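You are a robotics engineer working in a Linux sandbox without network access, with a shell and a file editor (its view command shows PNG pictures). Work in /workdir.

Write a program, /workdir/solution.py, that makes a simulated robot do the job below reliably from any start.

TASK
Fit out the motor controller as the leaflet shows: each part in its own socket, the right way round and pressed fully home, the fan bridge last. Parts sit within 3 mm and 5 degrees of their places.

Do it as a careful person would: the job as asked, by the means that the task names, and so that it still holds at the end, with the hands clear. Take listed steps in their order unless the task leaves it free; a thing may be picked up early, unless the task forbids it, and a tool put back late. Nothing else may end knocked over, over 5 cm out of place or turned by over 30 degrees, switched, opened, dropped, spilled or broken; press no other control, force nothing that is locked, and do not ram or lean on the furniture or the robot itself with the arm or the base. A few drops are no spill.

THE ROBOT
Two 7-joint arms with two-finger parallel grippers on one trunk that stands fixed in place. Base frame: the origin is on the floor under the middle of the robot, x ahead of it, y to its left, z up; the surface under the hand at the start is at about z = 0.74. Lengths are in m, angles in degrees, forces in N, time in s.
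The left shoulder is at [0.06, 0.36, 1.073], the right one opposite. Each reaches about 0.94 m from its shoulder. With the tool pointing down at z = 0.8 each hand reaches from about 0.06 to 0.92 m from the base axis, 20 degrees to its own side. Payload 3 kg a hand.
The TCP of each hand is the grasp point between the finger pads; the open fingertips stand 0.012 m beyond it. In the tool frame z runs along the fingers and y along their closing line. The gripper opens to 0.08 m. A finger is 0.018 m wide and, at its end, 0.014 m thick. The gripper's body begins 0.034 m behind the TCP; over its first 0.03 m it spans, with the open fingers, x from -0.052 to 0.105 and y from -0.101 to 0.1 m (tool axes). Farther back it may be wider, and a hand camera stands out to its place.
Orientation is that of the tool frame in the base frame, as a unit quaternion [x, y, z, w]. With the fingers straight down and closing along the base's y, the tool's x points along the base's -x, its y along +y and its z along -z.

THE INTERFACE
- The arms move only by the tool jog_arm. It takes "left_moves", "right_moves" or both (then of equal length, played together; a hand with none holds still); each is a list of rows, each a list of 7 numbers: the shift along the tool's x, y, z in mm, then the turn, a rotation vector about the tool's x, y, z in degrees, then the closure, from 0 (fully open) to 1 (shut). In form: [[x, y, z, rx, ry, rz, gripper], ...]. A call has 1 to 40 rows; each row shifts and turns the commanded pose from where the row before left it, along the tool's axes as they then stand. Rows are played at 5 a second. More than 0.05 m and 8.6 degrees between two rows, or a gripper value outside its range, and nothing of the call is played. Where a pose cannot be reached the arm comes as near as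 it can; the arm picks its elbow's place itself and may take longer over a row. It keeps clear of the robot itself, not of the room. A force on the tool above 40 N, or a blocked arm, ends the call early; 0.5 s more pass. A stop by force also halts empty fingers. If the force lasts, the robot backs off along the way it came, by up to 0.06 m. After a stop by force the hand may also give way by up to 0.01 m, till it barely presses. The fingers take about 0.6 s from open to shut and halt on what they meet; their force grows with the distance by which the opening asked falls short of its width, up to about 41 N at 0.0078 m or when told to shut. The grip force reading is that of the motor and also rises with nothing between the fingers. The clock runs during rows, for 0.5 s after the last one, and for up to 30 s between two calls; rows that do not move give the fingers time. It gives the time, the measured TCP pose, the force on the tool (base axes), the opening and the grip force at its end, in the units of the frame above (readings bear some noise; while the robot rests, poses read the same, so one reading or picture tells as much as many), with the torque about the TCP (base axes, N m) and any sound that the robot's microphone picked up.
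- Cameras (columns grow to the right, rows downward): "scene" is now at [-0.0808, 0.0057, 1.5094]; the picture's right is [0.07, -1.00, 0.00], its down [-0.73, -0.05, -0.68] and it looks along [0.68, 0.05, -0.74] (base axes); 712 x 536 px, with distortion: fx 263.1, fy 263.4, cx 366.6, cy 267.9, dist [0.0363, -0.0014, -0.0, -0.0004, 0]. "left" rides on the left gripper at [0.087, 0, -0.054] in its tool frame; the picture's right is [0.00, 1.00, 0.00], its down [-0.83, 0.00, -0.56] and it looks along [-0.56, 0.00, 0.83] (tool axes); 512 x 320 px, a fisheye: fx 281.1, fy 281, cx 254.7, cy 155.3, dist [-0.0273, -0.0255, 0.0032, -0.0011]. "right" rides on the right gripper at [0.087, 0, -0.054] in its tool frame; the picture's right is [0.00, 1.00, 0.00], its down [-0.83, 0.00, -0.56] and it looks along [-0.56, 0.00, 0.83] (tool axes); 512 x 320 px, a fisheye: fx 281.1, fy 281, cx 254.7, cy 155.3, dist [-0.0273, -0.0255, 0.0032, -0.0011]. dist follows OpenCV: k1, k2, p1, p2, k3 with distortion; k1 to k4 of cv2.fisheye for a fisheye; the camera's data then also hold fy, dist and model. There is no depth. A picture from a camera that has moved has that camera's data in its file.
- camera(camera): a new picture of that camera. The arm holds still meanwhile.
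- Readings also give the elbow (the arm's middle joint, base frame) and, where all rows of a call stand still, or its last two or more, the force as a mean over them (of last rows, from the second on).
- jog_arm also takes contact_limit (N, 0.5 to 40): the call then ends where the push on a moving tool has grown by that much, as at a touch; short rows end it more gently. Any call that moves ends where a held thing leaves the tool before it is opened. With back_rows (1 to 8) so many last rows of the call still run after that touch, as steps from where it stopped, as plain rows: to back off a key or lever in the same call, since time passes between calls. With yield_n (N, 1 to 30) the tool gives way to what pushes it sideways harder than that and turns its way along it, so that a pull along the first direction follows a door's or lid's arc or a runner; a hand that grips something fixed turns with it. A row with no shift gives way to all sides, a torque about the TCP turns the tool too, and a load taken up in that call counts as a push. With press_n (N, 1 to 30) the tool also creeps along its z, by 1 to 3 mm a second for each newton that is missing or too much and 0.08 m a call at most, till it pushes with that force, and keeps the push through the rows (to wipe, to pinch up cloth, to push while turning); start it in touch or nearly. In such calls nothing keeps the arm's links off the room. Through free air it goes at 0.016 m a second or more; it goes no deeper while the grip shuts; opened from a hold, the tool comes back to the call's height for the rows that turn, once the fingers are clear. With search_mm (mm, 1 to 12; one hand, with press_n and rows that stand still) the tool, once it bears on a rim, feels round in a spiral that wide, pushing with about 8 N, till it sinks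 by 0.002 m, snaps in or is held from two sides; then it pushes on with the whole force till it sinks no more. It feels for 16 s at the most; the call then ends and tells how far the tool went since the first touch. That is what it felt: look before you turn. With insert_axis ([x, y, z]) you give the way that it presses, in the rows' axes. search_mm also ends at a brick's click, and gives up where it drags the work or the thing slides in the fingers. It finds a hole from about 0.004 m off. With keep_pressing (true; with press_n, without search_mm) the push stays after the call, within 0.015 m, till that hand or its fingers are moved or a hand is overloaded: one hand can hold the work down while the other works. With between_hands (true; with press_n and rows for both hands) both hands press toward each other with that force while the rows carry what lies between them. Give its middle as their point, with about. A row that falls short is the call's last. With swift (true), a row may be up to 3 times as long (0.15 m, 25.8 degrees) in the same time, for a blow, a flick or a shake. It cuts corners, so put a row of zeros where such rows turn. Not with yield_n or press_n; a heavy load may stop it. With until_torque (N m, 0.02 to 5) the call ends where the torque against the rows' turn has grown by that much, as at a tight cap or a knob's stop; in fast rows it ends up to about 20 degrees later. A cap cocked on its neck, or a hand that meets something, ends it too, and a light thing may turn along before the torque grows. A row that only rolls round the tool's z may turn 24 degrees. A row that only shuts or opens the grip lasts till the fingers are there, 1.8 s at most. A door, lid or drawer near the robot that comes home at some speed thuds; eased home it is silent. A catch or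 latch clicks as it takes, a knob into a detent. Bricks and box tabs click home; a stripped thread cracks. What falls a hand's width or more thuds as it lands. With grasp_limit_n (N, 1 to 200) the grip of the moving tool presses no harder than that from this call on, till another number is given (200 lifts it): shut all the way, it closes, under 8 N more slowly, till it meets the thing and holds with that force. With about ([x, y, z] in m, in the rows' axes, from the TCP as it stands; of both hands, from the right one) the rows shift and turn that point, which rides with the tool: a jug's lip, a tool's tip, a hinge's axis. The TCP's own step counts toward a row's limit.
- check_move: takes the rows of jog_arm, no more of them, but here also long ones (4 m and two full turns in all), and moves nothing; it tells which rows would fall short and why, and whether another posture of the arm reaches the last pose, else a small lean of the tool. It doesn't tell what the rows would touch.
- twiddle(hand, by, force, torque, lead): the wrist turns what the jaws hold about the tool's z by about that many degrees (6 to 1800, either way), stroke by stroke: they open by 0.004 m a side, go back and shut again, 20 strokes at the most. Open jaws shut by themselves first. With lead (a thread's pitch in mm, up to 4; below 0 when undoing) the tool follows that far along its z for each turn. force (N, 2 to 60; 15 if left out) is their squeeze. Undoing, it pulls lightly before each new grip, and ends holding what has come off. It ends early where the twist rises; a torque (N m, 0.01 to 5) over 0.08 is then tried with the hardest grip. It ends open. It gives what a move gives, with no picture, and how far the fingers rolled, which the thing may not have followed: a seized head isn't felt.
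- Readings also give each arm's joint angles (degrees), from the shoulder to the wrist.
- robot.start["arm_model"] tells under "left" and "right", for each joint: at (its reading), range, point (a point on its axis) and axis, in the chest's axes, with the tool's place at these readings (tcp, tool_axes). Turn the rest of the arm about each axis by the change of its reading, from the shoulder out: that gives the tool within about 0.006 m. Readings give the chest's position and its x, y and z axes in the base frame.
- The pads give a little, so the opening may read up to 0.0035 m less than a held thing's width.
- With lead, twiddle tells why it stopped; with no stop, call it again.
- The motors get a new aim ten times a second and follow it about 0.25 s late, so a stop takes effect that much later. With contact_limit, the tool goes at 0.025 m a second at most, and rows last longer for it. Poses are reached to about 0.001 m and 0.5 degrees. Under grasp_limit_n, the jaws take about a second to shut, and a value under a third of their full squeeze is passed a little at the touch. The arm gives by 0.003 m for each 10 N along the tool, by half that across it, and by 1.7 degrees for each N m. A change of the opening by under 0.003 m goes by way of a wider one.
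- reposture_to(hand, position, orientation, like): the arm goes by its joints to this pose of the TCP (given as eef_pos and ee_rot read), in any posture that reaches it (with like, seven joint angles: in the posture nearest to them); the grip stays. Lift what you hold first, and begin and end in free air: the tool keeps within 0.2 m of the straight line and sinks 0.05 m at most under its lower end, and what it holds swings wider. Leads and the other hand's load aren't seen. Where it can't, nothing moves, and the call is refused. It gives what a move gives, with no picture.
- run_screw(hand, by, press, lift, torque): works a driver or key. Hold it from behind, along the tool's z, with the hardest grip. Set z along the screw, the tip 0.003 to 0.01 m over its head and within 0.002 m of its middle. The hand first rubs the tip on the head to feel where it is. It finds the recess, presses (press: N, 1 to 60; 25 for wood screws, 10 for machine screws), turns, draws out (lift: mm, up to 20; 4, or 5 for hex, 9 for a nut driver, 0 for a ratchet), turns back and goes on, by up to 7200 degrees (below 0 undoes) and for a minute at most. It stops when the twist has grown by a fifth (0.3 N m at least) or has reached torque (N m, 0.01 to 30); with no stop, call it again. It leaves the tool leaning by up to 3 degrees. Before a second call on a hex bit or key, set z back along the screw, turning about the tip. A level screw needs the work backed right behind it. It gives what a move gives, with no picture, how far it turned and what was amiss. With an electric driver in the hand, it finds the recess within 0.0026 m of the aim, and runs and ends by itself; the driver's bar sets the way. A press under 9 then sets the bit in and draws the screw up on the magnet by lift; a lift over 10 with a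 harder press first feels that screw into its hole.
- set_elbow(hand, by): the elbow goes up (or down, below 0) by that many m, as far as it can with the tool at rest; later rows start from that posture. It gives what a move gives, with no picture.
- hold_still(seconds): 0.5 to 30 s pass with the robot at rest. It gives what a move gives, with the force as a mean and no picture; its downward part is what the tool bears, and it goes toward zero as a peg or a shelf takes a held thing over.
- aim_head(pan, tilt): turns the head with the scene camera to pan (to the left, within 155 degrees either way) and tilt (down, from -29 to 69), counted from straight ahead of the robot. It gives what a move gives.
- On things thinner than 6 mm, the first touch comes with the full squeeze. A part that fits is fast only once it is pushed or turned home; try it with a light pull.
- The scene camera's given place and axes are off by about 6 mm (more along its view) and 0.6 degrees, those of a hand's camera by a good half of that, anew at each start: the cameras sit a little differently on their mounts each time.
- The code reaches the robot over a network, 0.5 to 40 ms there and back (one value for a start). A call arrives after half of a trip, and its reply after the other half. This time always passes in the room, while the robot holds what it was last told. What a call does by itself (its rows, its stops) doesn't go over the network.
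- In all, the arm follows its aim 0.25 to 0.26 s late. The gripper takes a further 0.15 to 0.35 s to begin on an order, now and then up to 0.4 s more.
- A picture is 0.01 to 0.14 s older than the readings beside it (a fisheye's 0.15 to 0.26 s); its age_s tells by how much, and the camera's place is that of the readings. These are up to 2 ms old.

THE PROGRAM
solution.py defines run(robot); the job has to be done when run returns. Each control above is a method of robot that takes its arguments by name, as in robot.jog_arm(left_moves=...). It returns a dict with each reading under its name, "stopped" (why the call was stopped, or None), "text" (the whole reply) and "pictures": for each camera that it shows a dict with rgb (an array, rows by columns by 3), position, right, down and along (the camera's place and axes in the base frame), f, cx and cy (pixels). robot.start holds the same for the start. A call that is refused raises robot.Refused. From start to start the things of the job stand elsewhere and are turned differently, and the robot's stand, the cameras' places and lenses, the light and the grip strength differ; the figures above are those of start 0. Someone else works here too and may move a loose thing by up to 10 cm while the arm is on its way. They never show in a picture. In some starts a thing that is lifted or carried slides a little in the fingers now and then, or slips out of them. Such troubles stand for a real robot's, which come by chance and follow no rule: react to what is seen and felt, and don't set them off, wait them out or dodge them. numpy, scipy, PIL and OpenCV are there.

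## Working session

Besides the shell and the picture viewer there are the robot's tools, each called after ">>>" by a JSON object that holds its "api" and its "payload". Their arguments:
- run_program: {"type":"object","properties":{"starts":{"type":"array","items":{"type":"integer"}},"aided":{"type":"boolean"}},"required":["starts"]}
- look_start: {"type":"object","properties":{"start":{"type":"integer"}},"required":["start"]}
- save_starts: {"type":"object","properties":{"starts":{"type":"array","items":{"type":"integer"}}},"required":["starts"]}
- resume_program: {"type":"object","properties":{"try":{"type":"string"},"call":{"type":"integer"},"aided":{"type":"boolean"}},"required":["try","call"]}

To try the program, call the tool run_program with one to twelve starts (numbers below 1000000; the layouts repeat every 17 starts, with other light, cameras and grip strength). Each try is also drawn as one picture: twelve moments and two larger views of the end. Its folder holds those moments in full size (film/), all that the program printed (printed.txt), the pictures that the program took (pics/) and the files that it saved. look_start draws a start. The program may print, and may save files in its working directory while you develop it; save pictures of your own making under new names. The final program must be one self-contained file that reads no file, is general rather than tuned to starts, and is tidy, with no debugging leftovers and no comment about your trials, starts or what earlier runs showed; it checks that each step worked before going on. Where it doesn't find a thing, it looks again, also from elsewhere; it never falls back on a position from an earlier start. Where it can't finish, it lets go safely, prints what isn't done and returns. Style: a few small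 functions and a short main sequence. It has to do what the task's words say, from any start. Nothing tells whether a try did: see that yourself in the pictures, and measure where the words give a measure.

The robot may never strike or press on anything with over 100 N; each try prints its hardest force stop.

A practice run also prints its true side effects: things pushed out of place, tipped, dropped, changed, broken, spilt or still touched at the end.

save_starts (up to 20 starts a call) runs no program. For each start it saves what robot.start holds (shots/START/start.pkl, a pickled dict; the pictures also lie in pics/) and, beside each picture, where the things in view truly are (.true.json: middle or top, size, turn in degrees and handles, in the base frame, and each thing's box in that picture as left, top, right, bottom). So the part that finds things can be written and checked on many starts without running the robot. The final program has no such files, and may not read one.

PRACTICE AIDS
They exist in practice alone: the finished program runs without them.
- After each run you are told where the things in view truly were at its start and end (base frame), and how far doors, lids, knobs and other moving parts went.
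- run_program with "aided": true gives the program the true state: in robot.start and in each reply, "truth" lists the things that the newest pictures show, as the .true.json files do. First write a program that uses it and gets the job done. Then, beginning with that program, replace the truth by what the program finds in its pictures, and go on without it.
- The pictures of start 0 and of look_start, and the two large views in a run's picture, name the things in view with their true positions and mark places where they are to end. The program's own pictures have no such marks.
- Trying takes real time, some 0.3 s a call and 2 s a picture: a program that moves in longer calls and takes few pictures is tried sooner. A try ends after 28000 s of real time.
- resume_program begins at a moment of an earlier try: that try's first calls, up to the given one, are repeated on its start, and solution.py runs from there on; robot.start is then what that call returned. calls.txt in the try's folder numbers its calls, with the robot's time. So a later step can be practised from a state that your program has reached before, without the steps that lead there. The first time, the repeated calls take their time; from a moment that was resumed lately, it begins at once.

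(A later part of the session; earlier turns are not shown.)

```bash
cd /workdir && cat src/a_geometry.py src/b_models.py
```

```text
import collections
import contextlib
import functools
import itertools

import cv2
import numpy as np
from numpy.linalg import inv, norm
from scipy.optimize import least_squares
from scipy.spatial.transform import Rotation

cv2.setNumThreads(1)


# ---------------------------------------------------------------- geometry (mm, degrees, 4 x 4 poses)

def frame(shift=(0, 0, 0), turn=(0, 0, 0)):
    pose = np.eye(4)
    pose[:3, :3] = Rotation.from_rotvec(turn, degrees=True).as_matrix()
    pose[:3, 3] = shift
    return pose


def shift(x=0, y=0, z=0):
    return frame((x, y, z))


def turn(x=0, y=0, z=0):
    return frame(turn=(x, y, z))


def apply(pose, points):
    return np.asarray(points) @ pose[:3, :3].T + pose[:3, 3]


def twist(pose):
    return np.r_[pose[:3, 3], Rotation.from_matrix(pose[:3, :3]).as_rotvec(degrees=True)]


def gap(a, b):
    """Distance and angle between two poses."""
    step = twist(inv(a) @ b)
    return norm(step[:3]), norm(step[3:])


def at(pose, position):
    """The same orientation at another position."""
    moved = pose.copy()
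    moved[:3, 3] = position
    return moved


class Shape:
    """A set of six-sided convex blocks, each of one material."""
    FACES = np.array([(0, 1, 3, 2), (4, 6, 7, 5), (0, 4, 5, 1), (2, 3, 7, 6), (0, 2, 6, 4), (1, 5, 7, 3)])

    def __init__(self, corners, paint):
        self.corners, self.paint = corners, paint

    def __add__(self, other):
        return Shape(np.concatenate([self.corners, other.corners]), np.r_[self.paint, other.paint])

    def placed(self, pose):
        return Shape(apply(pose, self.corners), self.paint)

    def planes(self):
        quad = self.corners[:, self.FACES]
        normal = np.cross(quad[:, :, 2] - quad[:, :, 0], quad[:, :, 3] - quad[:, :, 1])
        normal /= norm(normal, axis=-1, keepdims=True)
        return normal, (normal * quad[:, :, 0]).sum(-1)

    @property
    def points(self):
        return self.corners.reshape(-1, 3)


def block(material, size, heights, xs=(0,), ys=(0,), taper=0):
    """Equal upright blocks at all xs and ys; taper widens their back and narrows their front."""
    corners = [[(x + i * (size[0] + j * taper) / 2, y + j * size[1] / 2, z)
                for i in (-1, 1) for j in (-1, 1) for z in heights] for x in xs for y in ys]
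    return Shape(np.array(corners, float), np.full(len(corners), PAINT[material]))


def join(shapes):
    return functools.reduce(Shape.__add__, shapes)


def row(count, pitch, middle=0):
    return middle + pitch * (np.arange(count) - (count - 1) / 2)



def clearance(a, b, shifts=np.zeros((1, 3)), enough=20):
    """For each shift of shape a: how far it keeps from shape b at the least; below 0 where they may meet."""
    (normal_a, offset_a), (normal_b, offset_b) = a.planes(), b.planes()
    room = np.dstack([np.einsum('ifx,jcx->ijfc', normal_a, b.corners).min(-1) - offset_a[:, None],
                      np.einsum('jfx,icx->ijfc', normal_b, a.corners).min(-1) - offset_b])
    rate = np.concatenate(np.broadcast_arrays(-normal_a[:, None], normal_b[None]), 2)
    middle = shifts.mean(0)
    close = (room + rate @ middle).max(-1) < enough + norm(shifts - middle, axis=1).max()
    return (room[close][..., None] + rate[close] @ shifts.T).max(1).min(0, initial=enough)

# ---------------------------------------------------------------- what the things look like

# A material, the two ends of a range of its hue (log red / green, log blue / green), the width of that range,
# and its least and greatest log brightness, in a picture that is balanced to give the mat MAT_RGB.
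COLOURS = [
    ('mat', (-.29, .185), (-.26, .17), .05, 4.2, 5.3), ('table', (-.23, -.01), (-.19, .01), .05, 4, 5),
    ('pcb', (-1.05, -.42), (-.12, 0), .07, 3.6, 5.4), ('black', (-.1, .1), (-.04, .07), .08, 2, 4.55),
    ('black', (-.3, .2), (-.2, .05), .13, 2, 3.85), ('metal', (-.12, .05), (-.06, .2), .1, 4.3, 6),
    ('white', (-.06, -.02), (-.06, .07), .07, 4.7, 6), ('grey', (-.16, .13), (-.09, .1), .06, 4.2, 5.5),
    ('purple', (.1, .35), (.42, .95), .16, 3.5, 5.2), ('blue', (-1.1, .7), (-.35, .52), .17, 3.4, 5.3),
    ('green', (-1.25, -.66), (-.55, -.34), .12, 3.3, 5.3), ('orange', (.4, -.4), (.58, -1.1), .16, 3.3, 5.3),
    ('red', (.6, 0), (1.8, -.15), .22, 3.3, 5.4), ('yellow', (.02, -.4), (.1, -2.2), .15, 3.8, 5.8)]
PAINT = {name: k for k, name in enumerate([*dict.fromkeys(entry[0] for entry in COLOURS), 'pins', 'other'])}
MAT_RGB = np.array([90, 120, 145])

# Parts stand on the tips of their pins at z = 0; their front, which faces the robot once fitted, is -y.
DRIVER = join([
    block('pins', (.7, 18.4), (0, 6), (-6.35, 6.35)), block('black', (2.5, 20.3), (6, 8.5), (-6.35, 6.35)),
    block('purple', (15.5, 24.5), (8.5, 10.2), ys=[-1.1]), block('yellow', (6.7, 5.8), (10.2, 14.5), ys=[-9.6]),
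    block('metal', (11, 14), (10.2, 12.4), ys=[2.3]), block('metal', (1.2, 14), (12.4, 24), row(5, 2.45), [2.3])])
PROCESSOR = join([
    block('pins', (36.2, .7), (0, 6), ys=(-7.62, 7.62)), block('black', (38.1, 2.5), (6, 8.5), ys=(-7.62, 7.62)),
    block('blue', (46, 18.5), (8.5, 10.1)), block('black', (19.5, 12), (10.1, 12.8), [1.8]),
    block('metal', (8, 7.8), (10.1, 13.8), [-20.5]), block('red', (4.5, 3.7), (10.1, 12.3), [17.3])])
RELAY = join([
    block('metal', (6.1, .8), (0, 9), ys=[-7.2]), block('metal', (.8, 4.4), (0, 9), (-4.25, 4.25), [6.3]),
    block('black', (15.3, 22.5), (9, 33.8)), block('white', (14, 4.5), (33.8, 33.9), ys=[-8.6])])
BRIDGE = join([
    block('orange', (4.8, 13.6), (0, 8), (-58, 58)), block('orange', (10.2, 24.2), (8, 30.5), (-58, 58)),
    block('orange', (126, 42), (30.5, 33.4)), block('black', (40, 40), (33.4, 43.6))])


def plug(colour, poles):
    return join([
        block(colour, (5 * poles - 3, 6.9), (0, 8.2), taper=2), block(colour, (5 * poles, 12.1), (8.2, 23.8)),
        block('black', (3, 4.5), (23.8, 23.9), row(poles, 5.1), [1.4]),
        block('metal', (3, .3), (16.5, 19.5), row(poles, 5.1), [-6.2])])


def fuse(colour):
    return join([block('metal', (5.2, .7), (0, 6.5), (-4.65, 4.65)), block(colour, (18.5, 3.7), (6.5, 17)),
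                 block(colour, (19.1, 4.9), (17, 19))])


# Sockets stand on the circuit board, z = 0.
DRIVER_SOCKET = block('black', (3.65, 21.4), (0, 8.5), (-6.35, 6.35)) + block('yellow', (8.2, 4.4), (0, .1), ys=[-16.7])
PROCESSOR_SOCKET = block('black', (39.1, 3.6), (0, 8.5), ys=(-7.62, 7.62))
RELAY_SOCKET = join([
    block('white', (18.4, 25.4), (0, 10.2)), block('black', (7.5, 1.9), (10.2, 10.3), ys=[-7]),
    block('black', (1.9, 5.5), (10.2, 10.3), (-4.25, 4.25), [6.1]), block('white', (14.5, 3.2), (0, .1), ys=[-15.7])])
BRIDGE_SOCKET = block('orange', (10.1, 19.3), (0, 8.6)) + block('other', (5.9, 14.8), (8.6, 8.7))


def plug_socket(colour, poles):
    return block(colour, (5 * poles + 4, 11.6), (0, 9)) + block('other', (5 * poles - 2.2, 7.4), (9, 9.1), taper=2)


def fuse_socket(colour):
    return block('black', (21.9, 6.9), (0, 9)) + block(colour, (28.7, 13.3), (0, .1))


SOCKETS = [shape.placed(shift(x, y)) for shape, x, y in [
    (DRIVER_SOCKET, -76, 4), (DRIVER_SOCKET, -42, 4), (DRIVER_SOCKET, -8, 4), (PROCESSOR_SOCKET, -55, -44),
    (fuse_socket('red'), 40, -43), (fuse_socket('yellow'), 84, -43), (RELAY_SOCKET, 52, 6), (RELAY_SOCKET, 88, 6),
    (plug_socket('green', 4), -76, 52), (plug_socket('grey', 4), -42, 52), (plug_socket('blue', 4), -8, 52),
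    (plug_socket('orange', 3), 86, 52), (BRIDGE_SOCKET, -100, 4), (BRIDGE_SOCKET, 16, 4)]]
MAT, TABLE = -15.5, -25.5
TABLE_TOP = 740     # above the floor
BASE = join([
    block('table', (1100, 540), (TABLE - 20, TABLE), ys=[30]),
    block('mat', (720, 300), (TABLE, MAT), ys=[-50]), block('other', (125, 18), (MAT, MAT + .1), [-283], [-180]),
    block('other', (240, 148), (MAT, -9)), block('pcb', (224, 132), (-9, 0)),
    block('other', (10, 10), (0, 12.5), (30, 45), [55]), block('black', (12, 12), (0, 1.5), [-2], [-44]),
    block('black', (20, 26), (MAT, -7), (-290, -230, -170), [40]), block('black', (26, 13), (MAT, -7), (-290, -230, -170), [-35]),
    block('black', (7.5, 22), (MAT, -7), (-290, -240), [-115]), block('black', (43, 23), (MAT, -7), [-180], [-115]),
    block('black', (16, 23), (MAT, -5), (170, 230), [40]), block('black', (20, 13.5), (MAT, -7), [290], [40]),
    block('black', (128, 22), (MAT, -7), [235], [-70])])
FIXTURE = join([BASE, *SOCKETS])

LEAFLET = Shape(np.array([[(x, y * depth + 96, z) for x in (-210, 210) for y in (-1, 1)
                           for depth, z in ((97, 0), (8, 265))]], float), np.array([PAINT['other']]))

# The order of the leaflet: name, shape, main colour, and the place of its pin tips when pressed home.
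ASSEMBLY = [
    ('driver X', DRIVER, 'purple', -76, 4, 2.5), ('driver Y', DRIVER, 'purple', -42, 4, 2.5),
    ('driver Z', DRIVER, 'purple', -8, 4, 2.5), ('processor', PROCESSOR, 'blue', -55, -44, 2.5),
    ('red fuse', fuse('red'), 'red', 40, -43, 2.5), ('yellow fuse', fuse('yellow'), 'yellow', 84, -43, 2.5),
    ('brake relay', RELAY, 'black', 52, 6, 2), ('claw relay', RELAY, 'black', 88, 6, 2),
    ('green plug', plug('green', 4), 'green', -76, 52, 1.3), ('grey plug', plug('grey', 4), 'grey', -42, 52, 1.3),
    ('blue plug', plug('blue', 4), 'blue', -8, 52, 1.3), ('orange plug', plug('orange', 3), 'orange', 86, 52, 1.3),
    ('fan bridge', BRIDGE, 'orange', -42, 4, 1.5)]
```

```bash
cd /workdir && cat src/c_view.py src/d_find.py src/e_bench.py
```

```text
# ---------------------------------------------------------------- pictures

NOISE = 12      # grey levels by which a painted model may differ from a picture
TRUST = .1      # neighbouring pixels err together, so each counts for less than one reading


@functools.lru_cache(8)
def fisheye_rays(lens, size, fine):
    """Unit rays of a picture, with fine x fine staggered samples to a pixel."""
    fx, fy, cx, cy, *dist = lens
    v, u = np.mgrid[:size[0] * fine, :size[1] * fine]
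    x = ((u + (v % fine + .5) / fine) / fine - .5 - cx) / fx
    y = ((v + (u % fine + .5) / fine) / fine - .5 - cy) / fy
    angle = radius = np.hypot(x, y) + 1e-9
    for _ in range(8):
        angle = radius / np.polyval([*dist[::-1], 1], angle ** 2)
    return np.stack([np.sin(angle) * x / radius, np.sin(angle) * y / radius, np.cos(angle)]).astype(np.float32)


def camera_pose(picture):
    axes = np.array([picture['right'], picture['down'], picture['along']]).T
    return frame(1000 * np.array(picture['position']), Rotation.from_matrix(axes).as_rotvec(degrees=True))


class View:
    """A picture of a hand camera, with the means to draw shapes into it."""

    def __init__(self, picture, mount, gain, fingers):
        self.rgb = np.float32(picture['rgb'] * gain)
        self.size = self.rgb.shape[:2]
        self.lens = (picture['f'], picture['fy'], picture['cx'], picture['cy'], *picture['dist'])
        self.pose = camera_pose(picture) @ mount
        self.whole = (0, 0, self.size[1], self.size[0])
        self.fingers = cv2.dilate(self.draw(fingers, self.whole)[1], np.ones((3, 3)))
        self.fingers[self.rays(self.whole)[2] < .53] = 1

    def hue(self):
        rgb = smooth(self.rgb, .7) + 6
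        return np.log(rgb[..., ::2] / rgb[..., 1:2])

    def likeness(self):
        """Per material and pixel: how well the colour suits it, from 0 to 1."""
        light = np.log(smooth(self.rgb, .7).mean(-1) + 6)
        maps = np.zeros((len(PAINT), *self.size), np.float32)
        maps[[PAINT['pins'], PAINT['other']]] = .35
        for name, start, end, width, dark, bright in COLOURS:
            line, hue = np.float32(np.subtract(end, start)), self.hue - np.float32(start)
            off = hue - np.clip(hue @ line / (line @ line), 0, 1)[..., None] * line
            off = (off ** 2).sum(-1) / width ** 2 + ((light - np.clip(light, dark, bright)) / .15) ** 2
            maps[PAINT[name]] = np.maximum(maps[PAINT[name]], 1 / (1 + off ** 2))
        return maps

    def paint(self, shape, box):
        """Per pixel: the material seen (or -1) and its nearness."""
        face, near = self.draw(shape, box)
        return np.where(face < 0, -1, shape.paint[face // 6]), near

    def rays(self, box, fine=1):
        u0, v0, u1, v1 = np.multiply(box, fine)
        return fisheye_rays(self.lens, self.size, fine)[:, v0:v1, u0:u1]

    def pixels(self, points):
        fx, fy, cx, cy, *dist = self.lens
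        local = (points - self.pose[:3, 3]) @ self.pose[:3, :3]
        radius = np.hypot(local[..., 0], local[..., 1]) + 1e-9
        angle = np.minimum(np.arctan2(radius, local[..., 2]), 1.5)
        scale = angle * np.polyval([*dist[::-1], 1], angle ** 2) / radius
        return local[..., :2] * scale[..., None] * (fx, fy) + (cx, cy)

    def ground(self, u, v, height):
        """Where the rays of these pixels meet a level plane."""
        ray = np.moveaxis(self.rays(self.whole)[:, v, u], 0, -1) @ self.pose[:3, :3].T
        return self.pose[:3, 3] + ray * (height - self.pose[2, 3]) / np.minimum(ray[..., 2:], -1e-3)

    def box(self, points, margin):
        uv = self.pixels(points)
        corners = np.r_[np.floor(uv.min(0) - margin), np.ceil(uv.max(0) + margin)]
        return tuple(np.clip(corners, 0, self.whole[2:] * 2).astype(int))

    def draw(self, shape, box, fine=1):
        """Per sample: the face seen (6 * block + side, or -1) and its nearness (1 / distance)."""
        rays = self.rays(box, fine)
        face, near = np.full(rays.shape[1:], -1, np.int16), np.zeros(rays.shape[1:], np.float32)
        normal, offset = shape.placed(inv(self.pose)).planes()
        uv = (self.pixels(shape.corners) + .5 - box[:2]) * fine
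        span = np.ptp(uv, axis=1).max(1, keepdims=True)
        margin = 2 + span ** 2 / (500 * fine)
        starts, ends = (np.maximum(e, 0).astype(int) for e in (uv.min(1) - margin, uv.max(1) + margin))
        for k, (start, end) in enumerate(zip(starts, ends)):
            window = np.s_[start[1]:end[1], start[0]:end[0]]
            front = offset[k] < 0
            if near[window].size and front.any():
                meet = np.tensordot(np.float32(normal[k] / offset[k][:, None]), rays[(slice(None), *window)], 1)
                entry = meet[front].min(0)
                hit = (entry > meet[~front].max(0)) & (entry > near[window])
                near[window][hit] = entry[hit]
                face[window][hit] = 6 * k + np.flatnonzero(front)[meet[front][:, hit].argmin(0)]
        return face, near


def cut(image, box):
    return image[box[1]:box[3], box[0]:box[2]]


def smooth(image, sigma):
    return cv2.GaussianBlur(image, (0, 0), sigma).reshape(image.shape) if sigma else image


def slope(image):
    return np.stack(np.gradient(image, axis=(1, 0)), -1)


def background(image, cover, blur):
    """The picture as it would look behind the covered pixels."""
    outside = np.dstack([image, np.ones_like(cover)]) * (np.float32(cover < .03) + 1e-6)
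    spread = smooth(outside, 1.5 + blur) + .01 * cv2.blur(outside, (21 + 10 * int(blur),) * 2)
    return spread[..., :3] / spread[..., 3:]


def repaint(view, shape, box, blur=0):
    """Paints the shape over the background, each kind of face in the colour that suits the picture best.

    Per pixel: what is left over, the slope of the paint, and the shape's nearness (0 off it, -1 if hidden)."""
    image = smooth(cut(view.rgb, box), blur)
    fine = 3 if image.size < 15000 and not blur else 2
    face, near = view.draw(shape, box, fine)
    label = np.where(face < 0, -1, 6 * shape.paint[face // 6] + face % 6)
    share = np.dstack([cv2.resize(np.float32(label == k), image.shape[1::-1], interpolation=cv2.INTER_AREA)
                       for k in [-2, *np.flatnonzero(np.bincount(label[label >= 0]))]])
    share = smooth(share, np.hypot(.7, blur))
    cover = share.sum(-1, keepdims=True)
    near = cv2.dilate(near[::fine, ::fine], np.ones((5 + 2 * int(2 * blur),) * 2))
    near[cv2.dilate(cut(view.fingers, box), np.ones((1 + 2 * int(blur),) * 2)) > .97 * near] = -1
    back = background(image, cover, blur)
    wanted, basis = image - (1 - cover) * back, share[near > 0]
    mean = (basis.T @ image[near > 0] + 1) / (basis.sum(0)[:, None] + .01)
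    colours = np.linalg.solve(basis.T @ basis + .3 * np.eye(len(mean)), basis.T @ wanted[near > 0] + .3 * mean)
    paint = share @ np.float32(colours)
    return (wanted - paint) / NOISE, (slope(paint) - back[..., None] * slope(cover)) / NOISE, near


def misfit(view, shape, box):
    if min(box[2] - box[0], box[3] - box[1]) < 12:
        return 0
    error, _, _ = repaint(view, shape, box)
    return np.log1p((error ** 2).mean(-1))[cut(view.fingers, box) == 0].sum()


def compare(view, shape, pose, blur):
    """The normal equations for a step of the pose, in its own axes, that suits the view better."""
    shape = shape.placed(pose)
    box = view.box(shape.points, 6 + 2 * blur)
    if min(box[2] - box[0], box[3] - box[1]) < 12:
        return np.zeros((6, 7))
    error, edge, near = repaint(view, shape, box, blur)
    used = (near > 0) & (abs(edge).sum((2, 3)) > .02)
    error, edge = error[used], edge[used]
    points = apply(view.pose, view.rays(box)[:, used].T / near[used][:, None])
    local = apply(inv(pose), points)
    flow = np.stack([view.pixels(points + .1 * axis) - view.pixels(points) for axis in pose[:3, :3].T], -1) / .1
    pull = -edge @ flow
    jacobian = np.concatenate([pull, np.radians(np.cross(local[:, None], pull))], -1).reshape(-1, 6)
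    trusted = TRUST * jacobian / np.repeat(1 + (error ** 2).mean(1), 3)[:, None]
    return trusted.T @ np.c_[jacobian, error.ravel()]


def refine(views, shapes, start, spread, axes=np.eye(4), blurs=(2, 2, 1, 1, 1, 0, 0, 0, 0)):
    """The pose at which the shapes match the views best, and how firmly the views fix it.

    The spread tells how far it may lie from the start, along and about the given axes."""
    pose = start
    axes = np.kron(np.eye(2), axes[:3, :3].T @ pose[:3, :3])
    prior = axes.T @ np.diag(1 / np.square(spread)) @ axes
    for blur in blurs:
        equations = sum(compare(view, shape, pose, blur) for view in views for shape in shapes)
        firm, pull = equations[:, :6], equations[:, 6]
        step = np.linalg.solve(1.2 * firm + prior, pull + prior @ twist(inv(pose) @ start))
        step /= max(1, norm(step[:3]) / 3, norm(step[3:]) / 6)
        pose = pose @ frame(step[:3], step[3:])
    return pose, firm


# ---------------------------------------------------------------- recognising parts

SIDES = [turn(), turn(180), turn(90), turn(-90), turn(0, 90), turn(0, -90)]
LEANING = [turn(a) @ turn(0, 0, b) for a in (45, 90, 135) for b in range(0, 360, 45) if a != 90 or b % 90]
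LYING = (8, 8, 4, 8, 8, 20)


class Part:
    def __init__(self, name, shape, colour, x, y, depth):
        self.name, self.shape, self.colour = name, shape, PAINT[colour]
        self.seat = shift(x, y, depth)                  # its place on the board when pressed home
        self.middle = (shape.points.min(0) + shape.points.max(0)) / 2
        self.radius = norm(shape.points - self.middle, axis=1).max()
        self.stands = np.ptp(shape.points[shape.points[:, 2] == 0, 1]) > 5      # upright, on its own
        self.pose = None                                # where it was last seen

    def centre(self, pose):
        return apply(pose, self.middle)

    def resting(self, turned, spot):
        """Its pose when it lies like this on the surface at the spot."""
        pose = at(turned, spot - turned[:3, :3] @ self.middle)
        return shift(z=spot[2] - apply(pose, self.shape.points)[:, 2].min()) @ pose


class Evidence:
    """What a view shows over and above the things that are known to be there."""

    def __init__(self, view, known):
        self.view = view
        paint, near = view.paint(known, view.whole)
        expected = np.take_along_axis(view.likeness, paint[None] % len(PAINT), 0)[0]
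        self.gain = (view.likeness - expected) * (view.fingers < near + 1e-9)
        self.near = np.maximum(near, view.fingers)

    def slide(self, shape, reach):
        """Shifts the drawn shape to where it explains most; gives that amount and the shift in pixels."""
        outer = self.view.box(shape.points, reach)
        inner = self.view.box(shape.points, 0)
        if min(inner[2] - inner[0], inner[3] - inner[1]) < 4:
            return 0, np.zeros(2)
        paint, _ = self.view.paint(shape, inner)
        total = sum(cv2.matchTemplate(cut(self.gain[k], outer), np.float32(paint == k), cv2.TM_CCORR)
                    for k in np.unique(shape.paint))
        _, amount, _, corner = cv2.minMaxLoc(total)
        return amount, np.add(corner, outer[:2]) - inner[:2]

    def judge(self, shape, colour):
        """How much the shape explains, less what is left of its colour around it; and its area in view."""
        box = self.view.box(shape.points, 6)
        paint, near = self.view.paint(shape, box)
        seen = near > .985 * cut(self.near, box)
        if not seen.any():
            return np.zeros(2)
        gain = self.gain[:, box[1]:box[3], box[0]:box[2]]
        rim = cv2.dilate(np.uint8(paint >= 0), np.ones((9, 9))) > cv2.dilate(np.uint8(paint >= 0), np.ones((3, 3)))
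        explained = np.take_along_axis(gain, paint[None] % len(PAINT), 0)[0][seen].sum()
        return np.array([explained - gain[colour][rim].clip(0).sum(), seen.sum()])


def match(part, evidence, pose):
    """How well the part at this pose explains the views: in all, and from 0 to 1."""
    amount, area = sum(e.judge(part.shape.placed(pose), part.colour) for e in evidence)
    return amount, amount / max(area, 50)


def best_of(part, evidence, poses):
    """The pose that accounts best for both the colours and the edges in the views."""
    points = np.vstack([apply(pose, part.shape.points) for pose in poses])
    return max(poses, key=lambda pose: match(part, evidence, pose)[0] - sum(
        misfit(e.view, part.shape.placed(pose), e.view.box(points, 6)) for e in evidence))


def triangulate(views, point, shifts):
    """The step that shifts the point by these pixels in the views, at about the same height."""
    rates = [(v.pixels(point + np.eye(3)) - v.pixels(point)).T for v in views] + [[(0, 0, .3)]]
    return np.linalg.lstsq(np.vstack(rates), np.r_[np.ravel(shifts), 0], rcond=None)[0]


def recognise(part, evidence, spot, sides=SIDES, tries=8):
    """The best pose of a part that lies near the spot, and how well it matches."""
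    views, guesses = [e.view for e in evidence], []
    reach = [int((4 + .6 * part.radius) * v.lens[0] / norm(v.pose[:3, 3] - spot)) for v in views]
    for side, yaw in itertools.product(sides, range(0, 360, 15)):
        pose = part.resting(turn(z=yaw) @ side, spot)
        amounts, shifts = zip(*(e.slide(part.shape.placed(pose), r) for e, r in zip(evidence, reach)))
        guesses.append((sum(amounts), frame(triangulate(views, part.centre(pose), shifts)) @ pose))
    starts = []
    for _, pose in sorted(guesses, key=lambda guess: -guess[0]):
        if len(starts) < tries and all(gap(pose, other)[1] > 35 for other in starts):
            starts.append(pose)
    best = best_of(part, evidence, [refine(views, [part.shape], pose, LYING, blurs=(2, 2, 1, 1, 0, 0))[0] for pose in starts])
    best, _ = refine(views, [part.shape], best, LYING, blurs=(0, 0, 0))
    return best, match(part, evidence, best)[1]


def sharpness(view, points):
    """How well a view shows these points; 0 where it does not."""
    uv = np.float32(view.pixels(points))
    free = cv2.erode(np.float32(view.fingers == 0), np.ones((15, 15)), borderValue=0)
    return cv2.remap(free, uv, None, cv2.INTER_NEAREST) * (250 / norm(points - view.pose[:3, 3], axis=-1)) ** 6


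def mosaic(views, images, points):
    """The images of several views, laid onto a grid of points."""
    weights = [sharpness(view, points) for view in views]
    layers = [cv2.remap(image, np.float32(view.pixels(points)), None, cv2.INTER_LINEAR) for view, image in zip(views, images)]
    return np.float32(sum(w * layer for w, layer in zip(weights, layers)) / (sum(weights) + 1e-4))


def peaks(image, size, count=4):
    image = smooth(image, size)
    rows, columns = np.nonzero((image == cv2.dilate(image, np.ones((9, 9)))) & (image > max(.015, .3 * image.max())))
    return sorted(zip(rows, columns), key=lambda peak: -image[peak])[:count]


# ---------------------------------------------------------------- the bench

class Bench:
    """What is known about the board, the leaflet and the parts."""
    LOW, HIGH = np.array([-560, -250]), np.array([560, 360])    # the mapped area, in the board's axes

    def __init__(self, board):
        self.board = board
        self.leaflet = board @ shift(y=130, z=TABLE)    # taken to stand close behind the board until it is seen
        self.parts = [Part(*entry) for entry in ASSEMBLY]

    def known(self, but=None):
        shapes = [FIXTURE.placed(self.board)]
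        shapes += [p.shape.placed(p.pose) for p in self.parts if p is not but and p.pose is not None]
        return join(shapes if self.leaflet is None else shapes + [LEAFLET.placed(self.leaflet)])

    def home(self, part):
        return self.board @ part.seat

    def grid(self, height, step=2):
        x, y = np.meshgrid(*(np.arange(a, b, step) for a, b in zip(self.LOW, self.HIGH)))
        return apply(self.board, np.dstack([x, y, np.full(x.shape, height)]))

    def ground(self, point):
        """The point of the table, mat or circuit board that lies under this one."""
        x, y, _ = apply(inv(self.board), point)
        height = 0 if abs(x) < 112 and abs(y) < 66 else MAT if abs(x) < 360 and abs(y + 50) < 150 else TABLE
        return apply(self.board, (x, y, height))

    def sight(self, part, views):
        """Poses at which the views may show the part, the likeliest first."""
        evidence = [Evidence(view, self.known(but=part)) for view in views]
        grid, found = self.grid(MAT + 8), []
        stain = mosaic(views, [e.gain[part.colour].clip(0) for e in evidence], grid)
        for peak in peaks(stain * (grid[..., 0] > self.front), part.radius / 4):
            nearest = sorted(evidence, key=lambda e: -sharpness(e.view, grid[peak][None, None])[0, 0])[:2]
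            found.append(recognise(part, nearest, self.ground(grid[peak]), tries=3))
            if found[-1][1] > .55:
                break
        return [pose for pose, quality in sorted(found, key=lambda entry: -entry[1]) if quality > .2]

    @property
    def front(self):
        return apply(self.board, (0, -235, 0))[0]

    def find_leaflet(self, views):
        """Its white lower edge, with the bare table before and beside it."""
        grid = self.grid(TABLE)
        paper = mosaic(views, [v.likeness[PAINT['white']] - v.likeness[PAINT['table']] for v in views], grid)
        paper[:int((110 - self.LOW[1]) / 2)] = 0
        edge = np.zeros((111, 241), np.float32)
        edge[47:55, 15:226], edge[55:63, 5:236], edge[55:63, 15:226] = -1, -2, 1
        score, (column, line), yaw = best_overlay(np.pad(paper, ((55, 55), (120, 120))), edge, np.arange(-24, 25, 1.5))
        self.leaflet = at(self.board @ turn(z=yaw), grid[line, column]) if score > .2 * abs(edge).sum() else None

    def find_sockets(self, view):
        """The board's pose in this view, and how firmly the view fixes it."""
        _, offset = Evidence(view, BASE.placed(self.board)).slide(join(SOCKETS).placed(self.board), 24)
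        start = frame(triangulate([view], self.board[:3, 3], [offset])) @ self.board
        return refine([view], SOCKETS, start, (10, 10, 10, 3, 3, 3), blurs=(3, 3, 2, 2, 1, 1, 1, 0, 0, 0))


def best_overlay(image, pattern, yaws, method=cv2.TM_CCORR):
    """The score, the corner and the yaw at which the pattern lies best on the image."""
    middle, results = (np.array(pattern.shape[::-1]) - 1) / 2, []
    for yaw in yaws:
        turned = cv2.warpAffine(pattern, cv2.getRotationMatrix2D(tuple(middle), -yaw, 1), pattern.shape[::-1])
        _, score, _, corner = cv2.minMaxLoc(cv2.matchTemplate(image, turned, method))
        results.append((score, corner, yaw))
    return max(results)



def find_board(view):
    """A rough pose of the green board on its blue mat, or None."""
    facing = frame((0, 0, TABLE_TOP - TABLE), (0, 0, -90))
    x, y = np.meshgrid(np.arange(-700, 700, 4), np.arange(100, 1100, 4))
    grid = apply(facing, np.dstack([x, y, np.zeros(x.shape)]))
    pattern = np.zeros((81, 101), np.float32)
    pattern[3:65, 5:96], pattern[24:57, 23:78] = 1, -2
    image = mosaic([view], [view.hue[..., 1] - np.median(view.hue[..., 1])], grid)
    score, (column, line), yaw = best_overlay(image, pattern, np.arange(-30, 31, 2), cv2.TM_CCOEFF_NORMED)
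    return at(facing @ turn(z=yaw), grid[line + 40, column + 50]) if score > .5 else None
```

```bash
cd /workdir && cat src/f_arm.py src/g_grips.py src/h_look.py
```

```text
# ---------------------------------------------------------------- the arms

DOWN = turn(y=180)
CAMERA, SIGHT = np.array([87, 0, -54]), np.array([-.56, 0, .83])    # a hand camera's place and axis on the tool
SQUEEZE = 30


def pointing(yaw, tilt=0):
    """The tool turned about the vertical, and tilted so that its camera rises."""
    return turn(z=yaw) @ turn(y=tilt) @ DOWN


def lean(pose):
    """The angle between a tool and straight down."""
    return np.degrees(np.arccos(np.clip(-pose[2, 2], -1, 1)))


@functools.lru_cache(200)
def hand(width, slack=0):
    """Fingers, palm, camera and wrist in the tool's axes; the fingers may open by slack on each side."""
    tips, knuckles = row(2, width + slack + 15), row(2, width + slack + 34)
    return join([
        block('other', (18, 15 + slack), (-8, 12.4), ys=tips), block('other', (22, 26 + slack), (-34, -4), ys=knuckles),
        block('other', (45, 202), (-100, -33)), block('other', (30, 44), (-100, -44), [-37]),
        block('other', (83, 54), (-110, -52), [63.5]), block('other', (120, 120), (-260, -100))])


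class Arm:
    def __init__(self, robot, side):
        self.robot, self.side, self.sign = robot, side, 1 if side == 'left' else -1
        self.shoulder = np.array([60, 360 * self.sign, 1073])
        self.rest = at(DOWN, (450, 450 * self.sign, 1070))
        self.reading, self.other = robot.start, None
        self.mount, self.gain = np.eye(4), 1    # corrections of the camera's given pose and of its colours
        self.opening, self.snapped = 80, False

    @property
    def pose(self):
        turned = Rotation.from_quat(self.reading[self.side + '_ee_rot']).as_rotvec(degrees=True)
        return frame(1000 * np.array(self.reading[self.side + '_eef_pos']), turned)

    @property
    def width(self):
        return 1000 * self.reading[self.side + '_grip_width']

    def view(self):
        picture = self.robot.camera(camera=self.side)['pictures'][self.side]
        return View(picture, self.mount, self.gain, join(hand(a.width).placed(a.pose) for a in (self, self.other)))

    def easy_yaw(self, position):
        """The yaw in the middle of the wrist's range."""
        x, y, _ = position - self.shoulder
        return np.degrees(np.arctan2(y, x)) - 45 * self.sign

    def split(self, pose):
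        """Position, swing from straight down, and a yaw that the wrist reaches without crossing its stop."""
        axis = np.cross((0, 0, -1), pose[:3, 2])
        swing = axis / (norm(axis) + 1e-9) * lean(pose)
        level, easy = turn(*-swing) @ pose @ DOWN, self.easy_yaw(pose[:3, 3])
        return np.r_[pose[:3, 3], swing, easy + (np.degrees(np.arctan2(level[1, 0], level[0, 0])) - easy + 180) % 360 - 180]

    def strain(self, pose):
        """How awkward a pose is: about 0 in the middle of the arm's range and 4 at its end."""
        reach = norm(apply(pose, (0, 0, -207)) - self.shoulder)
        winding = self.split(pose)[6] - self.easy_yaw(pose[:3, 3])
        return (max(390 - reach, 0) / 45) ** 2 + (max(reach - 750, 0) / 28) ** 2 + (winding / 110) ** 4

    def way(self, poses, stride=45, sweep=8):
        """The poses that lead through these, in steps of at most stride and sweep."""
        way = poses[:1]
        for start, end in itertools.pairwise(map(self.split, poses)):
            step = end - start
            count = int(max(norm(step[:3]) / stride, (norm(step[3:6]) + abs(step[6])) / sweep) + .9999)
            way += [frame(s[:3], s[3:6]) @ pointing(s[6]) for s in np.linspace(start, end, count + 1)[1:]]
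        return way

    def rows(self, way):
        return [[*twist(inv(a) @ b).tolist(), 1 - self.opening / 80] for a, b in itertools.pairwise(way)]

    def reaches(self, poses):
        try:
            reply = self.robot.check_move(**{self.side + '_moves': self.rows(self.way([self.pose, *poses], 400, 40))})
        except self.robot.Refused:
            return False
        return reply['text'].startswith('every row')

    def jog(self, rows, **options):
        """Plays the rows; False if something stopped them."""
        for first in range(0, len(rows), 40):
            self.reading = self.other.reading = self.robot.jog_arm(**{self.side + '_moves': rows[first:first + 40]}, **options)
            self.snapped |= 'snap' in self.reading['text'].partition('heard:')[2].partition('\n')[0]
            if self.reading['stopped']:
                return False
        return True

    def still(self, count):
        return self.rows([np.eye(4)] * (count + 1))

    def move(self, *poses, wait=0):
        return self.jog(self.rows(self.way([self.pose, *poses])) + self.still(wait))

    def feel(self, pose, force=4):
        """Creeps to the pose; False if it met something on the way."""
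        return self.jog(self.rows(self.way([self.pose, pose], stride=2)), contact_limit=force)

    def settle(self, pose, within=.5):
        """Corrects the small errors that a move leaves; False if the pose is out of reach."""
        for _ in range(4):
            if max(gap(self.pose, pose)) > within and not self.move(pose):
                return False
        return max(gap(self.pose, pose)) < 2

    def unwind(self):
        """Brings the elbow back up if it has drifted far to a side."""
        joints = self.side + '_joint angles'
        if abs(self.reading[joints][2]) > 50:
            with contextlib.suppress(self.robot.Refused):
                self.reading = self.other.reading = self.robot.reposture_to(
                    hand=self.side, position=(self.rest[:3, 3] / 1000).tolist(), orientation=[0, 1, 0, 0],
                    like=list(self.robot.start[joints]))

    def grasp(self):
        self.opening = 0
        self.jog(self.still(4), grasp_limit_n=SQUEEZE)

    def open(self, width):
        self.opening = min(width, 80)
        self.jog(self.still(3))


# ---------------------------------------------------------------- ways to hold a part

# A way to hold a part: the tool's pose in the part's axes, the width between the fingers, and how firm it is.
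Grip = collections.namedtuple('Grip', 'pose width merit')
# The grips that share an orientation and a width, and differ in the tool's position.
Grips = collections.namedtuple('Grips', 'turned width spots merits')
ATTITUDES = [side @ turn(y=angle) @ turn(z=flip) for side in (turn(), turn(z=90), turn(90))
             for angle in range(0, 360, 15) for flip in (0, 180)]
SLACK = 4       # room between an open finger and the part


def outline(shape, x, z):
    """How far each block reaches toward either finger, at these points of the tool's x and z."""
    normal, offset = shape.planes()
    within = ((x[..., None, None] * normal[..., 0] + z[..., None, None] * normal[..., 2] < offset + .25)
              | (abs(normal[..., 1]) > .5)).all(-1)
    return np.array([np.where(within, (sign * shape.corners[..., 1]).max(1), -99) for sign in (1, -1)])


def under_finger(blocks):
    """For each place of the tool, the part's outline under a finger and a little around it."""
    return np.lib.stride_tricks.sliding_window_view(blocks.max(-1), (21, 54), (1, 2))[:, ::2]


@functools.lru_cache(None)
def grips_of(shape, attitude):
    """All grips with the tool in one attitude; the more of both pads touches, near the middle, the better."""
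    turned = ATTITUDES[attitude]
    shape = shape.placed(inv(turned))
    low, high = shape.points.min(0), shape.points.max(0)
    middle = (low + high) / 2
    xs, zs = middle[0] + row(19, 2), low[2] + np.arange(-10, min(high[2] - low[2], 28))
    blocks = outline(shape, *np.meshgrid(middle[0] + row(57, 1), zs[0] + np.arange(-39.5, len(zs) + 13), indexing='ij'))
    extents = under_finger(blocks).max((3, 4))
    sturdy = under_finger(blocks[..., shape.paint != PAINT['pins']])[..., 2:-2, 32:-2]
    touch = (sturdy > extents[..., None, None] - .45).all(0)
    area, width = touch.sum((2, 3)), extents.sum(0).round(1)
    centre = touch.sum(3) @ row(17, 1) / np.maximum(area, 1)
    merits = 12 * np.tanh(np.sqrt(area) / 10) - .25 * abs(xs[:, None] + centre - middle[0]) - .1 * abs(centre)
    spots = apply(turned, np.dstack(np.broadcast_arrays(xs[:, None], (extents[0] - extents[1]) / 2, zs)))
    usable = (area > 7) & (width > 3) & (width < 68) & (merits > 0)
    return [Grips(turned, w, spots[usable & (width == w)], merits[usable & (width == w)]) for w in np.unique(width[usable])]


def grips_from_above(shape, pose, most=33):
    return [grips for k, turned in enumerate(ATTITUDES) if lean(pose @ turned) < most for grips in grips_of(shape, k)]


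def only(grips, chosen):
    return grips._replace(spots=grips.spots[chosen], merits=grips.merits[chosen])


def clear_grips(choice, pose, scene, slack):
    """Those grips whose hand stays just above what lies under it, and well off what stands beside it."""
    found = []
    for grips in choice:
        body, shifts = hand(grips.width, slack).placed(pose @ grips.turned), grips.spots @ pose[:3, :3].T
        room = clearance(body, scene, np.vstack([shifts, shifts + (0, 0, 2)]), 3).reshape(2, -1)
        found.append(only(grips, (room[0] > .5) & (room[1] > 2)))
    return [grips for grips in found if len(grips.spots)]


def single(grips, index=None):
    index = grips.merits.argmax() if index is None else index
    return Grip(at(grips.turned, grips.spots[index]), grips.width, grips.merits[index])


def thinned(grips):
    """The best grip at each depth and at each offset to the side."""
    local = (grips.spots @ grips.turned[:3, :3]).round(2)
    order = np.argsort(-grips.merits)
    return only(grips, np.union1d(*(order[np.unique(local[order, k], return_index=True)[1]] for k in (0, 2))))


def best_pair(giving, taking):
    """The firmest two grips that leave room for both hands on the part, or None."""
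    bodies = [hand(grips.width, SLACK).placed(grips.turned) for grips in (giving, taking)]
    room = clearance(*bodies, (giving.spots[:, None] - taking.spots).reshape(-1, 3), 4)
    merits = (2 / (1 / giving.merits[:, None] + 1 / taking.merits)).ravel() + .2 * room
    if room.max() > 2:
        first, second = divmod(np.where(room > 2, merits, -1).argmax(), len(taking.spots))
        return single(giving, first), single(taking, second)


# ---------------------------------------------------------------- getting about and looking

def route(arm, bench, start, target):
    """Up, across and down to the target, round the leaflet if need be."""
    hang = max(pose[2, 3] - hand(80).placed(pose).points[:, 2].min() for pose in arm.way([start, target], 400))
    floor = bench.board[2, 3] + 50 + max(hang, 40)
    for back in (0, 90, 180):
        poses = [at(pose, (pose[0, 3] - pull, pose[1, 3], max(pose[2, 3], floor)))
                 for pose, pull in ((start, 0), (start, back), (target, back), (target, 0))]
        if bench.leaflet is None or clearance(
                join(hand(80).placed(pose) for pose in arm.way(poses)), LEAFLET.placed(bench.leaflet))[0] > 6:
            break
    return [*poses, target]


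def travel(arm, bench, target, wait=0):
    return arm.move(*route(arm, bench, arm.pose, target), wait=wait)


def can_visit(arm, bench, *targets):
    stops = itertools.pairwise([arm.pose, *targets])
    return arm.reaches([pose for start, end in stops for pose in route(arm, bench, start, end)])


def park(arm, bench):
    if gap(arm.pose, arm.rest)[0] > 30:
        travel(arm, bench, arm.rest)
        arm.unwind()


def cheapest(options):
    """What follows the cost in each option, the cheapest first."""
    return [rest[0] if len(rest) == 1 else rest for _, *rest in sorted(options, key=lambda option: option[0])]


def look(arm, bench, point, distance, yaw, tilt):
    """A view of the point from about this distance and direction, as far as the arm and the room allow."""
    park(arm.other, bench)
    options, scene = [], bench.known()
    for farther, turned, tilted in itertools.product((0, 40, 90), range(-150, 181, 30), range(-30, 31, 15)):
        tool = pointing(yaw + turned, tilt + tilted)
        tool = at(tool, point - tool[:3, :3] @ (CAMERA + (distance + farther) * SIGHT))
        options.append((arm.strain(tool) + farther / 30 + (turned / 40) ** 2 + (tilted / 15) ** 2, tool))
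    free = (tool for tool in cheapest(options) if clearance(hand(80).placed(tool), scene)[0] > 12)
    arm.opening = 80
    for tool in itertools.islice(free, 12):
        if can_visit(arm, bench, tool):
            travel(arm, bench, tool, wait=3)
            break
    return arm.view()


def find_bench(arms):
    for arm in arms:
        arm.move(at(arm.pose, (*arm.pose[:2, 3], arm.rest[2, 3])), arm.rest)
    for x, y in ((500, 0), (400, 0), (650, 0), (500, 250), (500, -150)):
        arms[0].move(at(pointing(0, 15), (x, y, 1130)), wait=3)
        board = find_board(arms[0].view())
        if board is not None:
            return Bench(board)


def balance(arm, bench, view):
    """Takes the camera's colour cast and brightness from the mat."""
    paint, _ = view.paint(bench.known(), view.whole)
    correction = MAT_RGB / np.median(view.rgb[(paint == PAINT['mat']) & (view.fingers == 0)], 0)
    view.rgb *= np.float32(correction)
    arm.gain = arm.gain * correction


def calibrate(arms, bench):
    """Finds the board and how the cameras sit on the hands, from views of the sockets from all sides."""
    sightings, rough = [], bench.board
    spread = np.array([[5, 5, 7, .7, .7, .7]] * 2 + [[20, 20, 2, .05, .05, 3]])

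    def errors(unknown):
        *mounts, board = (frame(u[:3], u[3:]) for u in unknown.reshape(3, 6) * spread)
        return np.concatenate([unknown] + [weight @ twist(inv(camera @ mounts[k] @ seen) @ rough @ board)
                                           for k, camera, seen, weight in sightings])

    for k, arm in enumerate(arms):
        for n, (distance, yaw, tilt) in enumerate([(240, 0, 25), (160, 50, -10), (170, -30, 40), (160, -100, -10), (170, -170, 30)]):
            view = look(arm, bench, bench.board[:3, 3], distance, yaw * arm.sign, tilt)
            if n == 0:
                balance(arm, bench, view)
            seen, firm = bench.find_sockets(view)
            sightings.append((k, view.pose @ inv(arm.mount), inv(view.pose) @ seen, np.linalg.cholesky(firm + 1e-6 * np.eye(6)).T))
            solution = least_squares(errors, np.zeros(18), loss='soft_l1', f_scale=3).x.reshape(3, 6) * spread
            arms[0].mount, arms[1].mount, board = (frame(u[:3], u[3:]) for u in solution)
            bench.board = rough @ board


def survey(arms, bench, yaw=0):
    """Views that cover the table."""
    spots = [(x, -150, 28) for x in (70, 230, 390)] + [(x, 50, 15) for x in (390, 230, 70)]
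    return [look(arm, bench, apply(bench.board, (-x * arm.sign, y, MAT)), 250, yaw * arm.sign, tilt)
            for arm in sorted(arms, key=lambda arm: -gap(arm.pose, arm.rest)[0]) for x, y, tilt in spots]


def take_stock(arms, bench):
    """Finds the leaflet and the parts; the plainer ones last, when the others are accounted for."""
    views = survey(arms, bench)
    bench.find_leaflet(views)
    for part in sorted(bench.parts, key=lambda part: (part.colour in (PAINT['grey'], PAINT['black']), -part.radius)):
        part.pose = next(iter(bench.sight(part, views)), None)


def nearest(arms, point):
    return min(arms, key=lambda arm: arm.strain(at(pointing(arm.easy_yaw(point)), point))
               + norm(point - arm.pose[:3, 3]) / 1000)


def two_views(arms, bench, point, distance, tilt):
    arm = nearest(arms, point)
    return [look(arm, bench, point, distance, arm.easy_yaw(point) + yaw, tilt) for yaw in (-55, 55)]


def leads(arms, bench, part):
    """Where the part may be: where it was last seen, then around there, then anywhere on the table."""
    if part.pose is not None:
        yield part.pose
        yield from bench.sight(part, two_views(arms, bench, part.centre(part.pose), 260, 25))
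    for yaw in (0, -50):
        yield from bench.sight(part, survey(arms, bench, yaw))


def locate(arms, bench, part):
    """Finds out from close by exactly how the part lies."""
    for lead in leads(arms, bench, part):
        part.pose, centre = lead, part.centre(lead)
        views = two_views(arms, bench, centre, 125 + .6 * part.radius, 5)
        pose, quality = recognise(part, [Evidence(view, bench.known(but=part)) for view in views], bench.ground(centre))
        if quality > .33:
            part.pose = pose
            return True
    part.pose = None
    return False
```

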